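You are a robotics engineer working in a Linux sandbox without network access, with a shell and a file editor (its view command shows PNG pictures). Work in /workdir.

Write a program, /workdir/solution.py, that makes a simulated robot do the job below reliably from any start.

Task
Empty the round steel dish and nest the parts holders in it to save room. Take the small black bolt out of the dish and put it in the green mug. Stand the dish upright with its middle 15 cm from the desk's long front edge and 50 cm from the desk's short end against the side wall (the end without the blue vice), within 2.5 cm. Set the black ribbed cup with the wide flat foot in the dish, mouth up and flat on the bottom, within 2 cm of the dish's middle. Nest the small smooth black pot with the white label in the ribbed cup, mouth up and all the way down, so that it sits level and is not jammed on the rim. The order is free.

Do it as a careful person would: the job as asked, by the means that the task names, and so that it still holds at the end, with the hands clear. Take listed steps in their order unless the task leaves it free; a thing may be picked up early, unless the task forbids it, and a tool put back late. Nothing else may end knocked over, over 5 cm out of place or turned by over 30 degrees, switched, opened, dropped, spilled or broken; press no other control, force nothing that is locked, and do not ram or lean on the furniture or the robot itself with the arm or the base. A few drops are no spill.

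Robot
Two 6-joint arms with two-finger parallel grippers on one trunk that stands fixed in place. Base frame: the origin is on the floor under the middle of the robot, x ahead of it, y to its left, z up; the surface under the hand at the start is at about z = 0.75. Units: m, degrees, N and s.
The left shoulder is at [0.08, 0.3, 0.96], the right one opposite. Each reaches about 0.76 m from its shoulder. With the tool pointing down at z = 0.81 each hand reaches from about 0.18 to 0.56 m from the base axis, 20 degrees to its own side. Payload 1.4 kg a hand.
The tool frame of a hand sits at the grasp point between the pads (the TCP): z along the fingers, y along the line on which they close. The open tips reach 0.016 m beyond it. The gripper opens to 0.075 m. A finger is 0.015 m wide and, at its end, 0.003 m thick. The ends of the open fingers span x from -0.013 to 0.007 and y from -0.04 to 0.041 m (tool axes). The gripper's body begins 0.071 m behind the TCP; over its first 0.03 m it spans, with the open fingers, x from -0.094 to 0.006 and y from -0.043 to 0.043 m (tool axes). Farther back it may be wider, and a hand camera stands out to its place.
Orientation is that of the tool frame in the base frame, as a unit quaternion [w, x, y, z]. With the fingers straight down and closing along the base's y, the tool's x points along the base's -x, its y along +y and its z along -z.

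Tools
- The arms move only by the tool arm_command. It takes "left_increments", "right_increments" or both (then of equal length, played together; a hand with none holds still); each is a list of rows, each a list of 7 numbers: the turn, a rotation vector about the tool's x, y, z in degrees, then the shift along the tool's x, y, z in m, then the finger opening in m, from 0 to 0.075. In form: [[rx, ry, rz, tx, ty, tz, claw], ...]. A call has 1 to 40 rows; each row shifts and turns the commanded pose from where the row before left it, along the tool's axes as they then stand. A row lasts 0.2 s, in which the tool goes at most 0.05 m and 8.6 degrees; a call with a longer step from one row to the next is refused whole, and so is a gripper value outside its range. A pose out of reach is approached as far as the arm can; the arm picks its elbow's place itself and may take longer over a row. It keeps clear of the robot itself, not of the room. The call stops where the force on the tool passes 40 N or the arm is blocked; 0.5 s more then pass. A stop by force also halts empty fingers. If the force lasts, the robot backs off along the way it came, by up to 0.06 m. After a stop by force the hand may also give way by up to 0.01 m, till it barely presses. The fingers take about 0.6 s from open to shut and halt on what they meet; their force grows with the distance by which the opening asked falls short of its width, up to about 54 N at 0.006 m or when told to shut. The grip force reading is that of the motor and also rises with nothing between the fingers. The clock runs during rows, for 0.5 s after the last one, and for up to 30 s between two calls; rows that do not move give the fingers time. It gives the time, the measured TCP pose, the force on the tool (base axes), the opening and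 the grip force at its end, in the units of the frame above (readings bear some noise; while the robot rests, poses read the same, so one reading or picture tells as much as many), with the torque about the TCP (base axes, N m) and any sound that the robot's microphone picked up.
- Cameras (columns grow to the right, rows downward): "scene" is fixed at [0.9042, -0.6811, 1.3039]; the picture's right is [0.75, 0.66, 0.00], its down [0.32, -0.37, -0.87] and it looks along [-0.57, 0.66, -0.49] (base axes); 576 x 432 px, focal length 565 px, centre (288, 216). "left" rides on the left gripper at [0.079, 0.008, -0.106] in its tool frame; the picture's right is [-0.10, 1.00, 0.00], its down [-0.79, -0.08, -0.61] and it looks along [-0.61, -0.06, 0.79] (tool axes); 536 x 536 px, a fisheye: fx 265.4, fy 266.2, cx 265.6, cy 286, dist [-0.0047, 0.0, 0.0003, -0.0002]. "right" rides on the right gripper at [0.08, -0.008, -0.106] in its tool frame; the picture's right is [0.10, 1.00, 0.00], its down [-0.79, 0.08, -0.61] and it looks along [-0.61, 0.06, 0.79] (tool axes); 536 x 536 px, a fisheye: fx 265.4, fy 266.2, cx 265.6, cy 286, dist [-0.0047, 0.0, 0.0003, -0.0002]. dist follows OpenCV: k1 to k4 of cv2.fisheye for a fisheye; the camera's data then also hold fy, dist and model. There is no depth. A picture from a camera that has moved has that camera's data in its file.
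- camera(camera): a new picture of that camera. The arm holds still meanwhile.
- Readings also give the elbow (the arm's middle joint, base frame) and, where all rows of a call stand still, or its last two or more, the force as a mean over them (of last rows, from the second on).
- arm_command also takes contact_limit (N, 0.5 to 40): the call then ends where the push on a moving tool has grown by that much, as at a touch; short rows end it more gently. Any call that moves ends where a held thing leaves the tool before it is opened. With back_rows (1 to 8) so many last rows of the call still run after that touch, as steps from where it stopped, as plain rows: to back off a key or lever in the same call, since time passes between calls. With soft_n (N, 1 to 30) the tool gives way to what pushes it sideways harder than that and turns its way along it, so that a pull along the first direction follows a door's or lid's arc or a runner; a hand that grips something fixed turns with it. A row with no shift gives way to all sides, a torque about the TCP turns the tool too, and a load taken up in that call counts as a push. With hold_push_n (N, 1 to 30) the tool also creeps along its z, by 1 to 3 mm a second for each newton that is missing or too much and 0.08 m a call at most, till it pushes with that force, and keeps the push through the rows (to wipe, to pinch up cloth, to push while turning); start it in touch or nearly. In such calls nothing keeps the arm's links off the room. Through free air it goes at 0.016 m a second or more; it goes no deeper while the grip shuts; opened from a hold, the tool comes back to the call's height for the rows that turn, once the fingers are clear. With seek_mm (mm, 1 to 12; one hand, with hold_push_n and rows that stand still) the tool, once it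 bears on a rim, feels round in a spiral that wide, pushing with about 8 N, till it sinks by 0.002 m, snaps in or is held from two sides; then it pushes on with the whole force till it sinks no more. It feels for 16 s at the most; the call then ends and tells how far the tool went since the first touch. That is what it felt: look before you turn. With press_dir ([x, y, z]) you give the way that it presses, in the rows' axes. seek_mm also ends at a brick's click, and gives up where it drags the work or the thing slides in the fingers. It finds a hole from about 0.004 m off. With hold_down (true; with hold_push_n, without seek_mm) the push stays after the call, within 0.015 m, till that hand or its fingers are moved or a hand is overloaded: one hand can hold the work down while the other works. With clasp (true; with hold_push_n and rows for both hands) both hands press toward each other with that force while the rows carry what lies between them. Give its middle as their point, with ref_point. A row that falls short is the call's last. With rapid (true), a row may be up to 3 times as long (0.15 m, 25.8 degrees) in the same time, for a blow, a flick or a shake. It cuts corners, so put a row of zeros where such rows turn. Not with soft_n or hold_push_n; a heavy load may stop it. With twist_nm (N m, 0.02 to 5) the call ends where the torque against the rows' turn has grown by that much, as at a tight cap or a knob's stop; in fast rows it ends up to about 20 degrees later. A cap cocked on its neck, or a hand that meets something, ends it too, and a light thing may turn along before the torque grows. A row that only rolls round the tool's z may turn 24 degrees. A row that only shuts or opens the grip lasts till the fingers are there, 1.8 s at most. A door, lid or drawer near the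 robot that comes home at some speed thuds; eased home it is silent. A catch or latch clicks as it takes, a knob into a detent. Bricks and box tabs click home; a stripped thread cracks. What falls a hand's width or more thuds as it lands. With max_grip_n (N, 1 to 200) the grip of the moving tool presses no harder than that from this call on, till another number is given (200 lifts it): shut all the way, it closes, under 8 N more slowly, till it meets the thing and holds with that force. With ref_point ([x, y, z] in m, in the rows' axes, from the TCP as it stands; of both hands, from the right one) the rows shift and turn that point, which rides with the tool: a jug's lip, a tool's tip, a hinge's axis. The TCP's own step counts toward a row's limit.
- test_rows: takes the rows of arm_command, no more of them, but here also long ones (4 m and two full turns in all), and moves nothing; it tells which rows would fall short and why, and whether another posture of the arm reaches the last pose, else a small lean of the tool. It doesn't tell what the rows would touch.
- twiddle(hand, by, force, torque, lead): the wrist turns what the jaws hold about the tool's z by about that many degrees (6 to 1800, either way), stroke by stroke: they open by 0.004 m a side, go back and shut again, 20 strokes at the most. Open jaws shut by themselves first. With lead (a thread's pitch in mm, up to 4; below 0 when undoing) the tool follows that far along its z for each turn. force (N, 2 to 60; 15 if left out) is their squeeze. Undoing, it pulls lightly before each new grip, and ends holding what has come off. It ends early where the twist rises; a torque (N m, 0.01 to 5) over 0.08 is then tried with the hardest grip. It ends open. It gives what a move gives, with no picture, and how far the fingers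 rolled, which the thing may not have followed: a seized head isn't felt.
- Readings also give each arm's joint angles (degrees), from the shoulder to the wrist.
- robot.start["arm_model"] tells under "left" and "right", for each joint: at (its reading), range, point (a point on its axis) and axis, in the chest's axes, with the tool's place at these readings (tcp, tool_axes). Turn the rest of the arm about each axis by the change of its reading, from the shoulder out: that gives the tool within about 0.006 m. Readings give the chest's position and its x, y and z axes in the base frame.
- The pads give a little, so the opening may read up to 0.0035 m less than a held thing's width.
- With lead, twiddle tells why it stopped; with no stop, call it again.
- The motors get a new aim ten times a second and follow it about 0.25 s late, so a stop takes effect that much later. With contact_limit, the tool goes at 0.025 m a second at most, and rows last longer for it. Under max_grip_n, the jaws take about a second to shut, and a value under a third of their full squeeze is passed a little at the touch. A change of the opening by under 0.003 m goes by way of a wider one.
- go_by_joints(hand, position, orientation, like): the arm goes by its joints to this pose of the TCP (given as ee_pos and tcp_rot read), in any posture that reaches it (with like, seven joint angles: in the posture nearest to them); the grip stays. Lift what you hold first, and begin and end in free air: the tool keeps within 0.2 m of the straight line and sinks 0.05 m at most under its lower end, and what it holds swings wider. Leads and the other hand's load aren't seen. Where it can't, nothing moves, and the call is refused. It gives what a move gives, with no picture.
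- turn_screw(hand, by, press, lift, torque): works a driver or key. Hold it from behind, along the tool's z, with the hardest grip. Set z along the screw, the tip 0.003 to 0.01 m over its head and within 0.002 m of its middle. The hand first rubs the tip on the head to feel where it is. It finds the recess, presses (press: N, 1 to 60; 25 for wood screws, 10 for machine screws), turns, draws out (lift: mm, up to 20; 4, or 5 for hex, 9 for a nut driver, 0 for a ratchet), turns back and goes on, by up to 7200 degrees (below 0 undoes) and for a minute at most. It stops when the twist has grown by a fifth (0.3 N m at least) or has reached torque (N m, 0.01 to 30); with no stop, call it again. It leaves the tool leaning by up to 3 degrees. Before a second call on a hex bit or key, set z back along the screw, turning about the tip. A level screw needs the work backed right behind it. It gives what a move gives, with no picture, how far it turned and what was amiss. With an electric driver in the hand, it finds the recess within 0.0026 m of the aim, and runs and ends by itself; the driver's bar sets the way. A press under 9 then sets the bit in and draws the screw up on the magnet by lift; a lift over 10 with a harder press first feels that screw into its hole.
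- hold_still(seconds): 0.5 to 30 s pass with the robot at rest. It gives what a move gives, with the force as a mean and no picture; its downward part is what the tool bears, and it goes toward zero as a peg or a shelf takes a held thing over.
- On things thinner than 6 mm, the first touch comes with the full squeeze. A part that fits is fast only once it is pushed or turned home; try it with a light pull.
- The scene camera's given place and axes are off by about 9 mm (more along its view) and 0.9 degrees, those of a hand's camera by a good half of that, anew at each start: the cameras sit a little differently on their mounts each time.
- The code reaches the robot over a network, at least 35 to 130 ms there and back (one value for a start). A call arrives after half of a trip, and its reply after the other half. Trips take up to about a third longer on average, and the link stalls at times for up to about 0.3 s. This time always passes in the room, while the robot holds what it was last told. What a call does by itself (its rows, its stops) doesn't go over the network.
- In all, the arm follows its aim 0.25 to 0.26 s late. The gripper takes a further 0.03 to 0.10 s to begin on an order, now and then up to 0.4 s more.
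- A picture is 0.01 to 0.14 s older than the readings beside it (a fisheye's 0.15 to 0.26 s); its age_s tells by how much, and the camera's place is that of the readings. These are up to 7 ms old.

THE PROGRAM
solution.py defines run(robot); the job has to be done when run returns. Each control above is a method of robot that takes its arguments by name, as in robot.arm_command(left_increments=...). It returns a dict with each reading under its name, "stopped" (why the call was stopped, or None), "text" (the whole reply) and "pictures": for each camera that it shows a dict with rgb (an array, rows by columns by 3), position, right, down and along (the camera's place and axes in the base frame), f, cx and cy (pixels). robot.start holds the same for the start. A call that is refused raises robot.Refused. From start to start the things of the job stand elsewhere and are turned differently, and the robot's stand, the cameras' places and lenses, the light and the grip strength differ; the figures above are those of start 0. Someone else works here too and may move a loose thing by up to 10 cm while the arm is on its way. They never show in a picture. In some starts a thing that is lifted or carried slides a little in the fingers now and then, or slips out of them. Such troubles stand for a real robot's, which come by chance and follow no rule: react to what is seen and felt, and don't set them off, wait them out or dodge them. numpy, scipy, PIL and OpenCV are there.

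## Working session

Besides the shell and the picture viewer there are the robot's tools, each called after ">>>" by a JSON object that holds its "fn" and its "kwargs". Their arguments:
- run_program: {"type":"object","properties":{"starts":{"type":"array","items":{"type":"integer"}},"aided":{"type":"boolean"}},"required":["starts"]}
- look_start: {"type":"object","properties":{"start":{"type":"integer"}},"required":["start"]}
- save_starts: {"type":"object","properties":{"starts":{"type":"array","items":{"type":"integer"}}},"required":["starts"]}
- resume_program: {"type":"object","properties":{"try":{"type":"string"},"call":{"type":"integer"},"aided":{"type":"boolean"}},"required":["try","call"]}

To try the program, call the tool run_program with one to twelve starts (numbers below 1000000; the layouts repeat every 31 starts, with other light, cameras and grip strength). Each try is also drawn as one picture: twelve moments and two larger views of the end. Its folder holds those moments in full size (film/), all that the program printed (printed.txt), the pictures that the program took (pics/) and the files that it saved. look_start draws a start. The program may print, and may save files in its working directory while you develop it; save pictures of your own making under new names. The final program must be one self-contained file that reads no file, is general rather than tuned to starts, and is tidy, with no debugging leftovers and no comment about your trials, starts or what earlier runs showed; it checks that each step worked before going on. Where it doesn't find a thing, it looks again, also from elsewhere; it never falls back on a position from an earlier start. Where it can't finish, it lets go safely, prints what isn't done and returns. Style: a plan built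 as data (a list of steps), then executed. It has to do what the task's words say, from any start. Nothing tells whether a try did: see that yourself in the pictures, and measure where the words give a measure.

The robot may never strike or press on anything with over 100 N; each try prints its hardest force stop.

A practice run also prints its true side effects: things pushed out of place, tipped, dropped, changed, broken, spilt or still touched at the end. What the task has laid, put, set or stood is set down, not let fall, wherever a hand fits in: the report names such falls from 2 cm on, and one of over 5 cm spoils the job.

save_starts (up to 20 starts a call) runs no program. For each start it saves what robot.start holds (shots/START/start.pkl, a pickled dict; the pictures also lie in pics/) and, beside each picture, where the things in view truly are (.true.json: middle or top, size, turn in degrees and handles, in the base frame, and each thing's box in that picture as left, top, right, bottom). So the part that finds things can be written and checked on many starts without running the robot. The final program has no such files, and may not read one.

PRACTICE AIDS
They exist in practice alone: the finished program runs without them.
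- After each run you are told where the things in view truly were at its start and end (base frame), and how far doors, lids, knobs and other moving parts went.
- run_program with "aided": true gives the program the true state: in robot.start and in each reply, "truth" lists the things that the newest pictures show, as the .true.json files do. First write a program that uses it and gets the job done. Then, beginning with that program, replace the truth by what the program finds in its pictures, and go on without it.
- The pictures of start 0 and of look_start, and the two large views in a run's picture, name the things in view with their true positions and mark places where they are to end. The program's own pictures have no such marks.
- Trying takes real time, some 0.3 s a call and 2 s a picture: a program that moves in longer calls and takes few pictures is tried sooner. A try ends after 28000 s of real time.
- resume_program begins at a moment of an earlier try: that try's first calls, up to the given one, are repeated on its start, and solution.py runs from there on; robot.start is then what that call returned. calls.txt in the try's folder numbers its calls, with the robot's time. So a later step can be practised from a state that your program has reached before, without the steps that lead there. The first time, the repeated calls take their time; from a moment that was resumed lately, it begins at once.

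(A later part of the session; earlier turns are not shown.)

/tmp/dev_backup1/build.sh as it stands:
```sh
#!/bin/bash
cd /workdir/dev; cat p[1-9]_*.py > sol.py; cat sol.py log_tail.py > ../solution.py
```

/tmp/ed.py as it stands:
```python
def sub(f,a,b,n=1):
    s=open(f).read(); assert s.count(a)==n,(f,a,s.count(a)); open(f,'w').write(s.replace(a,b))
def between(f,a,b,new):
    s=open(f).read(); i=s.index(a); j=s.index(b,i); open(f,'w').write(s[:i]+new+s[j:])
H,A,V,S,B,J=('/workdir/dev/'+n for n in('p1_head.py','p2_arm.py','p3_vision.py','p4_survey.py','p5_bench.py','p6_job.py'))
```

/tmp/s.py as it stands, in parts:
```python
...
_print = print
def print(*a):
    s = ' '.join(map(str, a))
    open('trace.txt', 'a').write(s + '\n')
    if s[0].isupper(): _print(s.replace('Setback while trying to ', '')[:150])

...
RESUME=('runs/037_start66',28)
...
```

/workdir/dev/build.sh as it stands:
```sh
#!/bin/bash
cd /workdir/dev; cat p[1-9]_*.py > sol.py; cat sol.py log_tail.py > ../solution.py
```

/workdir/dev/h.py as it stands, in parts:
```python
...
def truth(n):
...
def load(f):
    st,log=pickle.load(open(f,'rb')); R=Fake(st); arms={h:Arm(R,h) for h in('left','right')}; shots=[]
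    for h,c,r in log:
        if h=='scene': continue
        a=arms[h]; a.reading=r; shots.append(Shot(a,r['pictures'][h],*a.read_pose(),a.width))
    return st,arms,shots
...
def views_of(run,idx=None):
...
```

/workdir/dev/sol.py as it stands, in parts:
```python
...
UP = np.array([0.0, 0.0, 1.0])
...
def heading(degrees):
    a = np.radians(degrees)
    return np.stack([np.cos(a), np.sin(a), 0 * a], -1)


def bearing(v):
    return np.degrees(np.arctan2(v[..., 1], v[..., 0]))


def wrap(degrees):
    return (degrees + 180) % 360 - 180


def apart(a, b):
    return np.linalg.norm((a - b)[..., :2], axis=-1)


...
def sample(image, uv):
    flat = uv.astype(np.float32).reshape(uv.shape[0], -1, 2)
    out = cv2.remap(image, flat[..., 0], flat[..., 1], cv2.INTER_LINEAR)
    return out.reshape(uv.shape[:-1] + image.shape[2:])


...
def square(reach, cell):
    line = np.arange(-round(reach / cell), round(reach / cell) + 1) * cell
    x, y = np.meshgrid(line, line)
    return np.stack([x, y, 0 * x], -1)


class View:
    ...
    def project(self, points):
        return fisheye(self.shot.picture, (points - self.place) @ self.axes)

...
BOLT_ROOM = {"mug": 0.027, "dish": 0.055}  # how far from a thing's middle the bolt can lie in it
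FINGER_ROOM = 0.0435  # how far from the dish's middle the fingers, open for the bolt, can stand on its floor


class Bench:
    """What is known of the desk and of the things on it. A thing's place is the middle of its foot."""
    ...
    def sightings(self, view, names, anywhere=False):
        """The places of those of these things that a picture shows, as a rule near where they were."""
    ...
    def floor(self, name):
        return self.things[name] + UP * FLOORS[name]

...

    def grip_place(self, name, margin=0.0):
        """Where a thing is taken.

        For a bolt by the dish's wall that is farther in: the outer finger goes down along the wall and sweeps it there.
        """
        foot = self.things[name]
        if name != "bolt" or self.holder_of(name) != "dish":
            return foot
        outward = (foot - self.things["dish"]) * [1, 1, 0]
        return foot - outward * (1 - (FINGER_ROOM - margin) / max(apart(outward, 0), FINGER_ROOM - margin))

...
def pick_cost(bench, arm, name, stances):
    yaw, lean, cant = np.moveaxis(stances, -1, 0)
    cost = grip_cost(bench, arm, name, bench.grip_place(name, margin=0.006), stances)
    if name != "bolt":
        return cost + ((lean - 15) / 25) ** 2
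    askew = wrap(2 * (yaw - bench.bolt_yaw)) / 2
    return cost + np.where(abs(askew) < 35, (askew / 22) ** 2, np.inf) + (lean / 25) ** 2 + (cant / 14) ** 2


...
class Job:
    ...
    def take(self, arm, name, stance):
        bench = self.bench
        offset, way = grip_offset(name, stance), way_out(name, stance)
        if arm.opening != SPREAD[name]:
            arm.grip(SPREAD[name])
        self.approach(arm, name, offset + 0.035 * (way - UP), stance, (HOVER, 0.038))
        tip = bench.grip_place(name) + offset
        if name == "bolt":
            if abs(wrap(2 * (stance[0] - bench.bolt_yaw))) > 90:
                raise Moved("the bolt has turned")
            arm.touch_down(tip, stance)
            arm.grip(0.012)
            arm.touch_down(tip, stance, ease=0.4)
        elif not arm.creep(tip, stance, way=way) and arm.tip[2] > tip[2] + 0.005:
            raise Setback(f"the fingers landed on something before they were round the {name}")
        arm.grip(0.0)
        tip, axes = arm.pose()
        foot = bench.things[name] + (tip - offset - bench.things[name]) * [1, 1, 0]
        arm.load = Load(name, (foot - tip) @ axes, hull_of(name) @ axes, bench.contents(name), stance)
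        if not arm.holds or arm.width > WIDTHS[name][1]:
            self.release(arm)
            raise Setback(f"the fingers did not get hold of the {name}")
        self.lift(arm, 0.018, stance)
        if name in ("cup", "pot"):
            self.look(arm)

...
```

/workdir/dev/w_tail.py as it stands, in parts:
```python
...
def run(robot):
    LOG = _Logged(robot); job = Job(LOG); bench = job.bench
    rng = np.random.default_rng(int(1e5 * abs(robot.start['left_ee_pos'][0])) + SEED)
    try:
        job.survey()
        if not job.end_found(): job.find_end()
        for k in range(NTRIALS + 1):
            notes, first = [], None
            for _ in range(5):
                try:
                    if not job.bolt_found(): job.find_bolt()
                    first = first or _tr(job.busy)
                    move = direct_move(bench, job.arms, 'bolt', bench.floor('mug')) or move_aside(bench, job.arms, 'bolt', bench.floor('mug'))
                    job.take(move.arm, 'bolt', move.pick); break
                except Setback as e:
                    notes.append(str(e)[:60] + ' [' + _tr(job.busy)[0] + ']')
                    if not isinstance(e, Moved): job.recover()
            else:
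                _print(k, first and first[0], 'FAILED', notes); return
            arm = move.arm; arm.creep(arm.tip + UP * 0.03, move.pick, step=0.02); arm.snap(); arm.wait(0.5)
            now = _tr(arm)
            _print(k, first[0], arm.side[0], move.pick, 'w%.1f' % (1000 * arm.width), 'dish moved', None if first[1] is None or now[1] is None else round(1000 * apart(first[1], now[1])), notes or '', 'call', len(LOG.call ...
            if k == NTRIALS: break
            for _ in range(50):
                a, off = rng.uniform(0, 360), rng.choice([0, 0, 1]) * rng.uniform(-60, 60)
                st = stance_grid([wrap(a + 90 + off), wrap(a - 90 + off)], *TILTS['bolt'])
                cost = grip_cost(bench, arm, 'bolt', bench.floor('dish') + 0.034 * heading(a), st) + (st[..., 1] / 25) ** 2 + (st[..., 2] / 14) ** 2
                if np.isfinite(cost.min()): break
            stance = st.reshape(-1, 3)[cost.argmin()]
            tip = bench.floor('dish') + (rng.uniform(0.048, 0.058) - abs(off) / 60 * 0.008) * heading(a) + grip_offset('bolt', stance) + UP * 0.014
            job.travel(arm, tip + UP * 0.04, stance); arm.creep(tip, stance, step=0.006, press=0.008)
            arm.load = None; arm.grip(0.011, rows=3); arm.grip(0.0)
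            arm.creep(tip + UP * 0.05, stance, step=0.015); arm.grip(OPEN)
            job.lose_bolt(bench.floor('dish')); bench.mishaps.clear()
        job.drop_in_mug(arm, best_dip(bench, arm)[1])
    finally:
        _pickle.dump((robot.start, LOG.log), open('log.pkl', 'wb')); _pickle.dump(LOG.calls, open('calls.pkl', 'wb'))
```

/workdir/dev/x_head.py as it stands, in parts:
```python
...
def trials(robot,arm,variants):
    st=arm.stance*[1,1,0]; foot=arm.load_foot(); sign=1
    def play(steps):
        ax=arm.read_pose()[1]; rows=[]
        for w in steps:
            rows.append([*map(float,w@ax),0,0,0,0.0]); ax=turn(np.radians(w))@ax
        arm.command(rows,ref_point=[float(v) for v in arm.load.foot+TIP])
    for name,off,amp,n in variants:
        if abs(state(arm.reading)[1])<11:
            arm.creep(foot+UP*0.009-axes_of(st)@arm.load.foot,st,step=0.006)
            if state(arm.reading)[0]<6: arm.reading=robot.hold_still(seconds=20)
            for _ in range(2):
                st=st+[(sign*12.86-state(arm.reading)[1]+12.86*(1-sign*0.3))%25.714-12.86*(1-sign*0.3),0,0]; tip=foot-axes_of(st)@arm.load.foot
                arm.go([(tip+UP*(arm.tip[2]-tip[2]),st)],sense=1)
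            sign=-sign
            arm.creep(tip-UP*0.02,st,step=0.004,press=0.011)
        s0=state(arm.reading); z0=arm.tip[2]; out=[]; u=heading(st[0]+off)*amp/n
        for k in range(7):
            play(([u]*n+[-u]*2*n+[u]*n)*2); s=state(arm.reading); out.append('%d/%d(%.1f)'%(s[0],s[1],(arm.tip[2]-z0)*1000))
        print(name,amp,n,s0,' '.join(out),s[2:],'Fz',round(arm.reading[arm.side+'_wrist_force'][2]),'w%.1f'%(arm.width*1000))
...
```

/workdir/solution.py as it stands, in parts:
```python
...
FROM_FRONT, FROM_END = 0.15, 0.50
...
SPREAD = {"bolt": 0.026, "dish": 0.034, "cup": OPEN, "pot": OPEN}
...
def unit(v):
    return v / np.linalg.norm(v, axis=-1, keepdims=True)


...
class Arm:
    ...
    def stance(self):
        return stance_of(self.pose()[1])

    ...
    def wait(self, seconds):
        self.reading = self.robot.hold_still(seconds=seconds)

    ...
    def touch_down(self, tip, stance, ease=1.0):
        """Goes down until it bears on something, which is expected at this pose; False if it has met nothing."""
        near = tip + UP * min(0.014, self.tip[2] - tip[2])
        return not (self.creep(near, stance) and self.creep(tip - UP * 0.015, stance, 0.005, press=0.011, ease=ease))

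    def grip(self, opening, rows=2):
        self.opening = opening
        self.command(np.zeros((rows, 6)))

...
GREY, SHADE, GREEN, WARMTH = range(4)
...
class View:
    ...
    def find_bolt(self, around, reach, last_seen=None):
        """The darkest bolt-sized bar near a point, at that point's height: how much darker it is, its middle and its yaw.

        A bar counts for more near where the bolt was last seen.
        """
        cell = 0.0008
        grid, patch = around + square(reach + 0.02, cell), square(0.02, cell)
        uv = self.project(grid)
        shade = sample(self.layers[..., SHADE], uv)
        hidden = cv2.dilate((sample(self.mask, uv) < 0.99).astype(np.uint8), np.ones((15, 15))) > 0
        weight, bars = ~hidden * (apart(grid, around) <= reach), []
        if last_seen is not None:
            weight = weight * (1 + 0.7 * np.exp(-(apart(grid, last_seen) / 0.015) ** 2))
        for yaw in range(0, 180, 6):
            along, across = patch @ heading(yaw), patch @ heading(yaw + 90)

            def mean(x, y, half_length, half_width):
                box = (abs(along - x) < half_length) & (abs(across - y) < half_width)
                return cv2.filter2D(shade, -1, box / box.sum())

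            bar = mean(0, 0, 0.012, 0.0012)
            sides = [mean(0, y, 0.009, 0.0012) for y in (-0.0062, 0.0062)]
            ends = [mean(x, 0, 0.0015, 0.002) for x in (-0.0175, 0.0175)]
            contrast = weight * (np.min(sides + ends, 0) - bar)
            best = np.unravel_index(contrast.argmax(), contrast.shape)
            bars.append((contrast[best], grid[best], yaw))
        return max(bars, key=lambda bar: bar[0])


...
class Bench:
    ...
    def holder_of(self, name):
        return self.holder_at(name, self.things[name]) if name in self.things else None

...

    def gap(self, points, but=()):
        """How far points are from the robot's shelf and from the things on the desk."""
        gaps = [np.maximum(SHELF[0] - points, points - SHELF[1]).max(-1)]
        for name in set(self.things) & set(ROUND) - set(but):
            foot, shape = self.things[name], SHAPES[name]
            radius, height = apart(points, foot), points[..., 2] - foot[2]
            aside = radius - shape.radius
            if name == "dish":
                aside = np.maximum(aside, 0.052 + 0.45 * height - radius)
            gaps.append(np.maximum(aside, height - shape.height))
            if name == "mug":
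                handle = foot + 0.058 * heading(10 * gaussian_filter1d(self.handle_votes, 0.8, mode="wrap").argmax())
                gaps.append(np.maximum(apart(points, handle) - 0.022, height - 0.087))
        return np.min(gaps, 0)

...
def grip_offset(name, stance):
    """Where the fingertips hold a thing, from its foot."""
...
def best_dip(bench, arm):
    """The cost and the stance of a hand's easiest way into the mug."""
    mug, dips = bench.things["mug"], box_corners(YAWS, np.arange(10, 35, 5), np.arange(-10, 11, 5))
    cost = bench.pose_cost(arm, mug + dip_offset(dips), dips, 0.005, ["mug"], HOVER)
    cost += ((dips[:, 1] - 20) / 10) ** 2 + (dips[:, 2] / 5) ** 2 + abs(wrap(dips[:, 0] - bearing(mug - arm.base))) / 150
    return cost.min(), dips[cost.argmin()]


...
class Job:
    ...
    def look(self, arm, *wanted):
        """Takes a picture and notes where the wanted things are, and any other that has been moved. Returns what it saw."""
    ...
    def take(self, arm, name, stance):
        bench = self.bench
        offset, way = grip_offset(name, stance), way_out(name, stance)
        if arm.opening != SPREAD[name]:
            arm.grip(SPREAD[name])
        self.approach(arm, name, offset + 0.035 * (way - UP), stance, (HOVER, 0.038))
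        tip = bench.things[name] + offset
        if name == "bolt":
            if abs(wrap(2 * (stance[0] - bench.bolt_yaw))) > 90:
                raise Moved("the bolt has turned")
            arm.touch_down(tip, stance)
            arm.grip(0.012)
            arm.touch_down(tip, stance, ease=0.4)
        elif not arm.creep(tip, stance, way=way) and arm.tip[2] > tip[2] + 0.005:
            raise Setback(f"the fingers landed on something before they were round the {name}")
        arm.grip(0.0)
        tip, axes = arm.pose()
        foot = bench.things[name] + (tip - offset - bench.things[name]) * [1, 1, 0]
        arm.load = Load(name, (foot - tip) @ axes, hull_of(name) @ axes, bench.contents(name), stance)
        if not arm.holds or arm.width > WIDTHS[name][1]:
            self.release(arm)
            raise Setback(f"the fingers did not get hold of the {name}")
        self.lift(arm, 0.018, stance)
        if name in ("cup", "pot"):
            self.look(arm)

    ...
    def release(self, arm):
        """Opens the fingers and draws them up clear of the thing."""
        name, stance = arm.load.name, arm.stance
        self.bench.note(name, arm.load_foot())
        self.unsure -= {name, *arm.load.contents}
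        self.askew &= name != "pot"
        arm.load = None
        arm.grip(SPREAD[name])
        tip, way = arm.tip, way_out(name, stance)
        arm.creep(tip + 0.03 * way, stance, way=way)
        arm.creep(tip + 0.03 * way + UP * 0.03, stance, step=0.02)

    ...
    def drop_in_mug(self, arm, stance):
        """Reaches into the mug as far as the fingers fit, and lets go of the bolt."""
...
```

View /tmp/m.png

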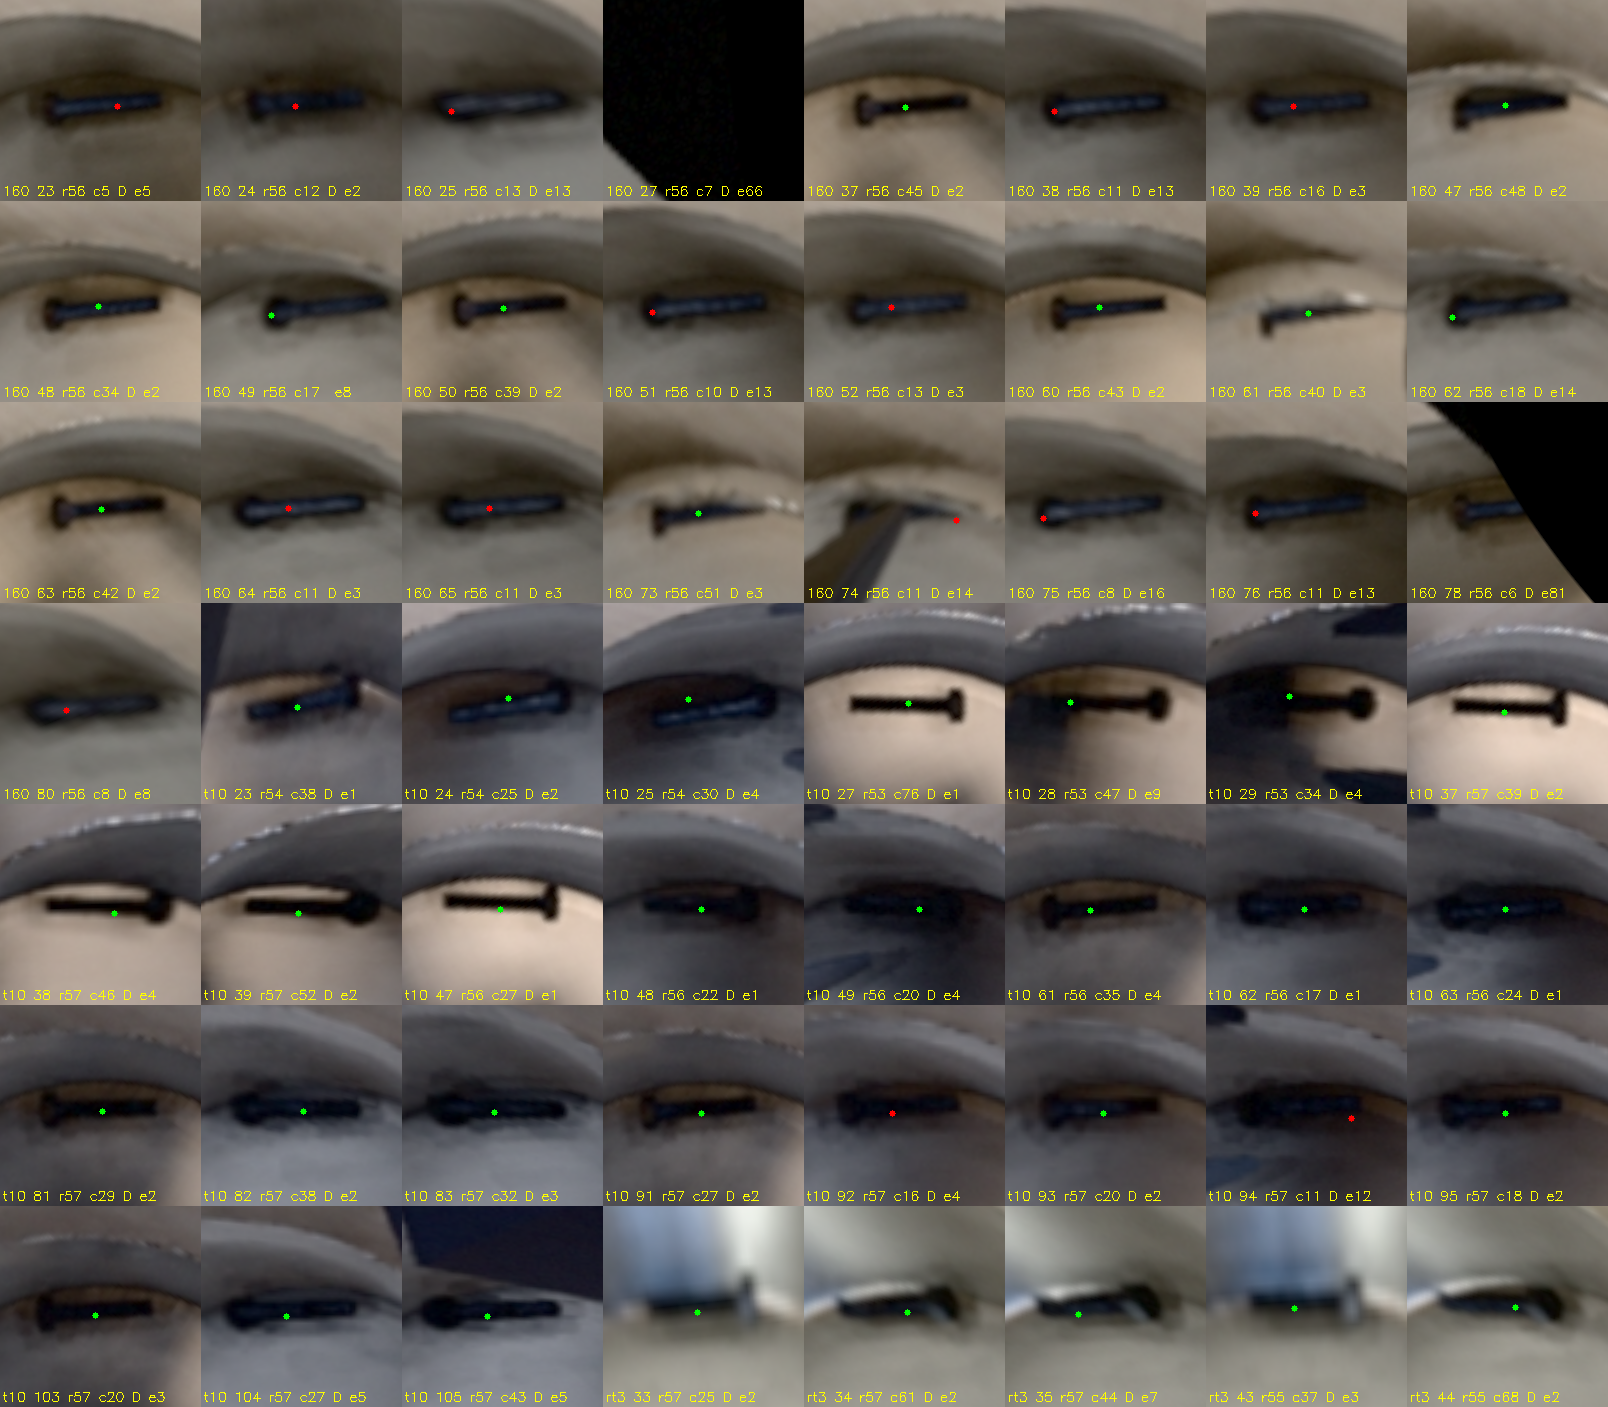

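```bash
cd /workdir/dev; cat > t60.py <<'E'
from h import *
import os
from multiprocessing import Pool
def collect(d):
    out=[]
    st,log=pickle.load(open(d+'/log.pkl','rb'))
    if not any('survey' in r['where'] for h,c,r in log): return out
    n=int(d.split('start')[-1]); T=truth(n); along=np.cross(UP,T['inward'])
    C=pickle.load(open(d+'/calls.pkl','rb'))
    first=next((j for j,(n,k,r) in enumerate(C) if r.get('load') and r['load'][0]=='bolt'),None)
    dishj=next((j for j,(n,k,r) in enumerate(C) if r.get('load') and r['load'][0]=='dish'),None)
    drop=next((j for j,(n,k,r) in enumerate(C) if 'drop_in_mug' in r['where']),None)
    if first is None: return out
    kinds={}
    for i,(h,c,r) in enumerate(log):
        w=r['where']
        if c<first and ('find_bolt' in w or 'take' in w): kinds[i]='start'
        elif drop and dishj and drop<c<dishj and 'find_bolt' in w: kinds[i]='mug'
        elif drop and dishj and drop<c<dishj and 'take' in w and not r['load']: kinds[i]='empty'
    for i,v in views_of(d,list(kinds)).items():
        b=Bench(); b.things=dict(v.r['things']); name='mug' if kinds[i]=='mug' else 'dish'
        s=b.sightings(v,[name])
        if name not in s: continue
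        b.things[name]=s[name]
        if apart(v.place,s[name])>.2: continue
        v.r=None; v.arm=None; v.shot=v.shot._replace(arm=None)
        out.append((kinds[i],os.path.basename(d),i,v,b.floor(name),-.011*along,bearing(along),b.things.get('bolt')))
    return out
if __name__=='__main__':
    ds=[d for d in sorted(glob.glob('/workdir/runs/0[34]*_start*')+glob.glob('/workdir/runs/050*')) if os.path.exists(d+'/calls.pkl')]
    D=[x for o in Pool(4).map(collect,ds) for x in o]
    for d,i,v,fl,o,yaw,last in pickle.load(open('/tmp/boltdata.pkl','rb')):
        v.arm=None; v.shot=v.shot._replace(arm=None)
        u=v.project(fl+o)
        if sample(v.mask,u[None])[0]>.99: D.append(('wall' if np.linalg.norm(o)>.05 else 'mid',d,i,v,fl,o,yaw,last))
    pickle.dump(D,open('/tmp/boltall.pkl','wb')); print(Counter(x[0] for x in D))
E
nproc; time python3 t60.py
```

```text
2bash: 13684 Killed                     python3 t60.py

real	1m15.542s
user	1m10.742s
sys	0m17.112s
```

```bash
cd /workdir/dev; free -g | head -2; python3 - <<'E'
s=open('t60.py').read()
s=s.replace("def collect(d):","""def pack(kind,d,i,v,fl,o,yaw,last):
    reach=.027 if kind=='mug' else .058
    uv=v.project(fl+UP*.0035+square(reach+.02,.0008))
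    return kind,d,i,sample(cv2.GaussianBlur(v.rgb,(0,0),.6),uv),sample(v.mask,uv)<.99,o,yaw,None if last is None else last-fl
def collect(d):""")
s=s.replace("out.append((kinds[i],os","out.append(pack(kinds[i],os").replace("Pool(4).map(collect,ds)","map(collect,ds)").replace("D.append(('wall'","D.append(pack('wall'")
open('t60.py','w').write(s)
E
time python3 t60.py
cat > t61.py <<'E'
from h import *
D=pickle.load(open('/tmp/boltall.pkl','rb'))
cell=.0008; patch=square(.02,cell)
def maps(shade):
    out=[]
    for yaw in range(0,180,6):
        along,across=patch@heading(yaw),patch@heading(yaw+90)
        def mean(x,y,hl,hw):
            box=(abs(along-x)<hl)&(abs(across-y)<hw); return cv2.filter2D(shade,-1,box/box.sum())
        out.append(np.min([mean(0,y,.009,.0012) for y in(-.0062,.0062)]+[mean(x,0,.0015,.002) for x in(-.0175,.0175)],0)-mean(0,0,.012,.0012))
    return np.array(out)
L=lambda g:(40*np.log(g+10)).astype('f4')
def opn(g,k): return cv2.morphologyEx(g,cv2.MORPH_OPEN,np.ones((k,k),'u1'))
VAR={'grey':lambda p:L(p.mean(2)),'red':lambda p:L(p[...,0]),'grey3':lambda p:opn(L(p.mean(2)),3),'red3':lambda p:opn(L(p[...,0]),3),'red5':lambda p:opn(L(p[...,0]),5)}
def run1(name):
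    R={}
    for kind,d,i,p,hid,o,yaw,last in D:
        reach=.027 if kind=='mug' else .058
        g=square(reach+.02,cell); ok=~(cv2.dilate(hid.astype('u1'),np.ones((15,15)))>0)
        M=maps(VAR[name](p))*ok; B=M.max(0); r=apart(g,0)
        if kind in('mug','empty'): R.setdefault(kind,[]).append((B[r<=min(reach,.055)].max(),B[r<=reach].max())); continue
        near=(apart(g,o)<.008)&(r<=.055); far=(apart(g,o)>.016)&(r<=.055)
        j=np.unravel_index((B*near).argmax(),B.shape); y=6*M[:,j[0],j[1]].argmax()
        R.setdefault(kind,[]).append((B[j],B[far].max(),abs(wrap(2*(y-yaw))/2),1000*abs((g[j]-o)@heading(yaw)),1000*abs((g[j]-o)@heading(yaw+90))))
    s=name+'\n'
    for k,v in R.items():
        v=np.array(v)
        if k in('mug','empty'): s+=f"  {k} n{len(v)} pct0/10/50/90/100 {np.percentile(v[:,0],[0,10,50,90,100])} wide {np.percentile(v[:,1],[50,90,100])}\n"
        else: s+=f"  {k} n{len(v)} true {np.percentile(v[:,0],[0,5,10,25,50])} <17:{(v[:,0]<17).sum()} false {np.percentile(v[:,1],[50,90,100])} false>true:{(v[:,1]>v[:,0]).sum()} yaw {np.percentile(v[:,2],[50,90,100])} along {np.percentile(v[:,3],[50,90])} across {np.percentile(v[:,4],[50,90])}\n"
    return s
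from multiprocessing import Pool
cv2.setNumThreads(1)
print(''.join(Pool(2).map(run1,list(VAR))))
E
time python3 t61.py
```

```text
               total        used        free      shared  buff/cache   available
Mem:               3           0           3           0           0           3
Counter({'start': 110, 'wall': 70, 'empty': 64, 'mid': 52, 'mug': 1})
grey
  start n110 true [ 1.  19.6 21.5 26.1 36.4] <17:5 false [17.9 24.7 31.3] false>true:4 yaw [ 3. 12. 84.] along [1.9 3.1] across [0.8 2.3]
  empty n64 pct0/10/50/90/100 [ 4.8  6.4  9.  11.7 21.9] wide [ 9.2 11.9 21.9]
  mug n1 pct0/10/50/90/100 [46.7 46.7 46.7 46.7 46.7] wide [46.7 46.7 46.7]
  mid n52 true [13.8 19.1 23.6 32.7 42.1] <17:2 false [20.  30.1 38.8] false>true:0 yaw [ 3. 12. 23.] along [2.  3.8] across [0.8 1.8]
  wall n70 true [ 3.3  4.8  6.9 12.1 24.8] <17:26 false [ 9.8 20.2 34.9] false>true:10 yaw [ 4. 15. 51.] along [2.1 6.6] across [1.5 2.4]
red
  start n110 true [ 1.  22.6 27.1 31.6 39.9] <17:4 false [18.8 25.7 32.1] false>true:4 yaw [ 3. 12. 90.] along [1.7 3. ] across [0.6 1.7]
  empty n64 pct0/10/50/90/100 [ 4.   5.3  7.3 10.6 19.3] wide [ 7.8 10.9 19.3]
  mug n1 pct0/10/50/90/100 [48.5 48.5 48.5 48.5 48.5] wide [48.5 48.5 48.5]
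  mid n52 true [13.3 25.4 28.9 35.6 45.9] <17:1 false [21.2 30.3 43.2] false>true:0 yaw [ 3. 12. 16.] along [2.  4.3] across [0.5 1.6]
  wall n70 true [10.  14.5 16.3 20.  28.4] <17:8 false [11.1 20.8 37. ] false>true:0 yaw [ 3. 12. 16.] along [1.4 4.3] across [1.4 2.4]
grey3
  start n110 true [ 1.2 20.2 21.6 26.5 36.9] <17:5 false [18.4 25.3 32.4] false>true:4 yaw [ 3.  12.3 84. ] along [2.2 3.7] across [0.8 1.6]
  empty n64 pct0/10/50/90/100 [ 4.6  6.1  8.6 11.4 20.7] wide [ 8.9 11.7 20.7]
  mug n1 pct0/10/50/90/100 [45.9 45.9 45.9 45.9 45.9] wide [45.9 45.9 45.9]
  mid n52 true [13.4 20.3 24.1 34.  42.2] <17:1 false [20.4 31.  40.9] false>true:0 yaw [ 3. 12. 23.] along [2.  4.2] across [0.8 1.7]
  wall n70 true [ 4.   6.9  8.8 11.9 24.1] <17:25 false [ 9.4 19.1 36.3] false>true:7 yaw [ 4. 15. 45.] along [1.9 5.6] across [1.4 2.4]
red3
  start n110 true [ 1.  22.7 27.8 32.1 40.7] <17:4 false [19.4 26.4 32.6] false>true:4 yaw [ 3. 12. 90.] along [1.9 3.4] across [0.6 1.6]
  empty n64 pct0/10/50/90/100 [ 4.   4.9  7.1  9.9 18.2] wide [ 7.3 10.4 18.2]
  mug n1 pct0/10/50/90/100 [48.1 48.1 48.1 48.1 48.1] wide [48.1 48.1 48.1]
  mid n52 true [13.1 26.8 29.7 36.  46.5] <17:1 false [21.1 32.3 44.6] false>true:0 yaw [ 3. 12. 23.] along [1.9 4.9] across [0.6 1.5]
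  wall n70 true [10.3 16.  16.9 20.1 27.2] <17:9 false [10.7 20.7 38. ] false>true:0 yaw [ 3. 12. 16.] along [1.3 4.2] across [1.4 2.3]
red5
  start n110 true [ 2.5 25.2 28.8 33.2 41.1] <17:4 false [19.9 28.6 35.8] false>true:4 yaw [ 3. 12. 90.] along [1.9 3.5] across [0.6 1.6]
  empty n64 pct0/10/50/90/100 [ 1.8  3.   6.   8.4 13.2] wide [ 6.4  8.8 13.2]
  mug n1 pct0/10/50/90/100 [47.8 47.8 47.8 47.8 47.8] wide [47.8 47.8 47.8]
  mid n52 true [12.3 28.6 29.3 36.1 46.5] <17:1 false [20.2 33.1 46.2] false>true:0 yaw [ 3. 12. 23.] along [1.9 4.1] across [0.5 1.6]
  wall n70 true [ 7.2 15.3 16.7 19.  26.1] <17:9 false [ 9.3 19.  38.7] false>true:0 yaw [ 4.  10.1 16. ] along [1.3 4.2] across [1.4 2.2]

real	1m15.575s
user	1m3.896s
sys	0m3.794s

real	6m11.243s
user	9m31.366s
sys	0m2.612s
```

```bash
cd /workdir/dev; python3 - <<'E'
exec(open('/tmp/ed.py').read())
sub(V,'''        A bar counts for more near where the bolt was last seen.
''','''        It is sought in the red, where its bluish sheen shows least, and counts for more near where it was last seen.
''')
sub(V,'''        shade = sample(self.layers[..., SHADE], uv)
''','''        shade = 40 * np.log(sample(cv2.GaussianBlur(self.rgb[..., 0], (0, 0), 0.6), uv) + 10)
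''')
E
cat > e_tail.py <<'E'

# dev only: experiments from a resumed moment
def run(robot):
    run_, call = RESUME
    st, log = _pickle.load(open('/workdir/' + run_ + '/log.pkl', 'rb'))
    now = dict(robot.start); robot.start = st
    job = Job(robot); bench = job.bench; arms = {a.side: a for a in job.arms}
    for h, c, r in log:
        if c <= call: arms[h].wrist_error, arms[h].camera_place = r['cal']; last, side = r, h
    del log
    n = int(run_.split('start')[-1])
    bench.things = dict(last['things']); bench.inward = heading(INWARD); bench.along = np.cross(UP, bench.inward)
    bench.end = last['spot'] @ bench.along + FROM_END; bench.front = last['spot'] @ bench.inward - FROM_FRONT
    for a in job.arms: a.reading = now
    arm = job.busy = arms[side]; arm.opening = SPREAD['bolt']; arm.sense = -1
    job.look(arm, 'dish'); arm.wait(0.5)
    def tr():
        T = arm.reading['truth']
        b = next((t for t in T if t['name'].startswith('short five')), None); d = next(t for t in T if t['name'].startswith('steel parts'))
        return np.array(b['centre']), np.array(d['centre']), b['yaw'], d['tilt']
    b0, d0, yaw, _ = tr(); o = (b0 - d0) * [1, 1, 0]; e = unit(o); t = np.cross(UP, e)
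    bench.things['bolt'] = bench.floor('dish') + o; bench.bolt_yaw = yaw
    def say(what):
        b, d, y, tilt = tr(); m = arm.tip + .0075 * heading(arm.stance[0]) - bench.floor('dish')
        _print(f"{what}: mid {1000*m@e:.1f} {1000*m@t:.1f} z{1000*m[2]:.1f} F{arm.reading[arm.side+'_wrist_force'][2]:.0f} w{1000*arm.width:.1f} | bolt r{1000*apart(b,d):.0f} t{1000*(b-d)@t:.0f} off{wrap(2*(y-bearing(b-d)-90))/2:.0f} | dish {1000*(d-d0)@e:.0f} tilt{tilt}")
    experiment(job, arm, e, t, say)
E
cat > /tmp/x1.py <<'E'
def experiment(job, arm, e, t, say):
    bench = job.bench; stance = np.round(arm.stance / 5) * 5; _print(stance)
    tip = bench.floor('dish') + ROOM * e + grip_offset('bolt', stance)
    arm.touch_down(tip, stance, ease=EASE); say('down')
    arm.grip(0.012); say('narrow')
    arm.touch_down(tip, stance, ease=0.4); say('down')
    arm.grip(0.0); say('shut')
E
cat > exp_build.sh <<'E'
#!/bin/bash
cd /workdir/dev; bash build.sh; (echo "$1"; cat $2 e_tail.py) >> ../solution.py
E
python3 - <<'E'
import pickle
from h import *
for d in ('059_start10','059_start160','059_start3'):
    st,log=pickle.load(open(f'/workdir/runs/{d}/log.pkl','rb'))
    print(d,bearing(truth(int(d.split('start')[1]))['inward']),[(i,c) for i,(h,c,r) in enumerate(log) if 'take' in r['where'] and not r['load']])
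E
grep -n camera ../runs/059_start10/calls.txt | awk '$1+0>325 && $1+0<345'; bash exp_build.sh "RESUME,INWARD,ROOM,EASE=('runs/059_start10',339),-45,0.049,0.4" /tmp/x1.py
```

```text
059_start10 -45.0 [(12, 53), (13, 60), (16, 106), (17, 114), (20, 158), (21, 165), (24, 210), (25, 218), (28, 264), (29, 271), (38, 331), (39, 338), (48, 398), (49, 405), (58, 461), (59, 468), (62, 514), (63, 521), (72, 582), (73, 589), (82, 650), (83, 657), (92, 715), (93, 719), (94, 730), (95, 734), (104, 795), (105, 802)]
059_start160 0.0 [(8, 35), (9, 43), (12, 87), (13, 95), (16, 147), (17, 155), (20, 208), (21, 216), (38, 332), (39, 336), (51, 385), (52, 389), (64, 437), (65, 441)]
059_start3 0.0 [(8, 37), (9, 45), (12, 94), (13, 100), (24, 165), (25, 173), (34, 239), (35, 247), (44, 322), (45, 333), (49, 390), (50, 397), (53, 447), (54, 454), (57, 506), (58, 513), (61, 558), (62, 565)]
328:328 388.2 s camera
332:332 395.9 s camera
339:339 402.8 s camera
```

>>> {"fn": "resume_program", "kwargs": {"try": "059_start10", "call": 339, "aided": true}}

```text
start 10: the program ran to its end; ended at 416 s after 14 calls; force stops 0; side effects: dish is still touched; spare bolt is still touched; picture: runs/060_start10/film.png
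truly, at the start (base frame, m): short five-millimetre bolt middle [0.261, -0.46, 0.767], turned -135.0 degrees; mug middle [0.099, -0.53, 0.797], turned -49.0 degrees; steel parts dish middle [0.269, -0.453, 0.771], turned -135.0 degrees; ribbed end cap middle [0.584, -0.223, 0.762], turned 114.0 degrees; small black pot middle [0.486, -0.135, 0.767], turned -71.0 degrees; vented controller lid middle [0.415, -0.588, 0.784], turned -106.0 degrees; black controller box middle [0.422, -0.59, 0.766], turned -114.0 degrees; medium eight-millimetre bolt middle [0.587, -0.343, 0.755], turned -125.0 degrees
truly, at the end (base frame, m): short five-millimetre bolt middle [0.216, -0.444, 0.769], turned 70.0 degrees; mug middle [0.099, -0.53, 0.797], turned -49.0 degrees; steel parts dish middle [0.263, -0.451, 0.771], turned -134.0 degrees; ribbed end cap middle [0.584, -0.223, 0.762], turned 114.0 degrees; small black pot middle [0.486, -0.135, 0.767], turned -71.0 degrees; controller power button middle [0.416, -0.543, 0.768], slid to -0.0 (shut 0.0, open 0.002); vented controller lid middle [0.415, -0.588, 0.784], turned -106.0 degrees; black controller box middle [0.422, -0.59, 0.766], turned -114.0 degrees; medium eight-millimetre bolt middle [0.587, -0.343, 0.755], turned -125.0 degrees; long six-millimetre bolt middle [0.607, -0.518, 0.754], turned 65.0 degrees; short six-millimetre bolt middle [0.63, -0.556, 0.754], turned 15.0 degrees
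truly, parts that move: controller power button slides from 0 (shut) to 2 (open) mm: -0 at the start, -0 to -0 on the way, -0 at the end
[-110.   15.   -5.]
down: mid 46.3 1.5 z5.3 F2 w25.9 | bolt r56 t-0 off1 | dish 0 tilt0
narrow: mid 48.5 0.4 z5.1 F2 w12.0 | bolt r51 t-0 off0 | dish 0 tilt0
down: mid 48.6 0.1 z2.3 F6 w12.0 | bolt r51 t-0 off0 | dish 0 tilt0
shut: mid 46.7 1.1 z2.3 F3 w3.4 | bolt r48 t3 off-12 | dish 0 tilt0
```

```bash
cd /workdir/dev; python3 - <<'E'
exec(open('/tmp/ed.py').read())
sub(B,'''FINGER_ROOM = 0.0435  # how far from the dish's middle the fingers, open for the bolt, can stand on its floor
''','''# How far from the dish's middle the fingers, open for the bolt, stay well clear of its wall, and just bear on it.
CLEAR_OF_WALL, ON_WALL = 0.0375, 0.049
''')
between(B,'''    def grip_place(self''','''    def gap(self''','''    def grip_place(self, name, room):
        """A thing's place; for the bolt in the dish, drawn in to at most this far from the dish's middle."""
        foot = self.things[name]
        if name != "bolt" or self.holder_of(name) != "dish":
            return foot
        outward = (foot - self.things["dish"]) * [1, 1, 0]
        return foot - outward * (1 - room / max(apart(outward, 0), room))

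''')
sub(B,'bench.grip_place(name, margin=0.006)','bench.grip_place(name, CLEAR_OF_WALL)')
sub(J,'bench.grip_place(name) + offset','bench.grip_place(name, ON_WALL) + offset')
sub(J,'''            arm.touch_down(tip, stance)
            arm.grip(0.012)
''','''            # By the dish's wall, the outer finger slides down it and keeps some push on, to sweep the bolt inward.
            by_wall = apart(bench.grip_place(name, CLEAR_OF_WALL), bench.things[name]) > 0.006
            arm.touch_down(tip, stance, ease=0.4 if by_wall else 1.0)
            arm.grip(0.012)
''')
sub(J,'''        """Opens the fingers and draws them up clear of the thing."""
        name, stance = arm.load.name, arm.stance
''','''        """Opens the fingers, only a little if they have missed the thing, and draws them up clear of it."""
        name, stance = arm.load.name, arm.stance
        opening = SPREAD[name] if arm.holds else 0.008
''')
sub(J,'''        arm.load = None
        arm.grip(SPREAD[name])
''','''        arm.load = None
        arm.grip(opening)
''')
s=open('w_tail.py').read()
s=s.replace('range(5):','range(7):').replace('rng.uniform(0.048, 0.058)','rng.uniform(0.054, 0.059)').replace('+ UP * 0.014','+ UP * 0.009').replace('rng.choice([0, 0, 1])','rng.choice([0, 0, 0, 1])')
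s=s.replace("str(e)[:60] + ' ['","str(e)[-22:] + ' ['").replace("        job.drop_in_mug(arm, best_dip(bench, arm)[1])\n","        if np.isfinite(best_dip(bench, arm)[0]): job.drop_in_mug(arm, best_dip(bench, arm)[1])\n")
open('w_tail.py','w').write(s)
E
bash build.sh; (echo 'SEED, NTRIALS = 1, 5'; cat w_tail.py) >> ../solution.py
```

```text
(no output)
```

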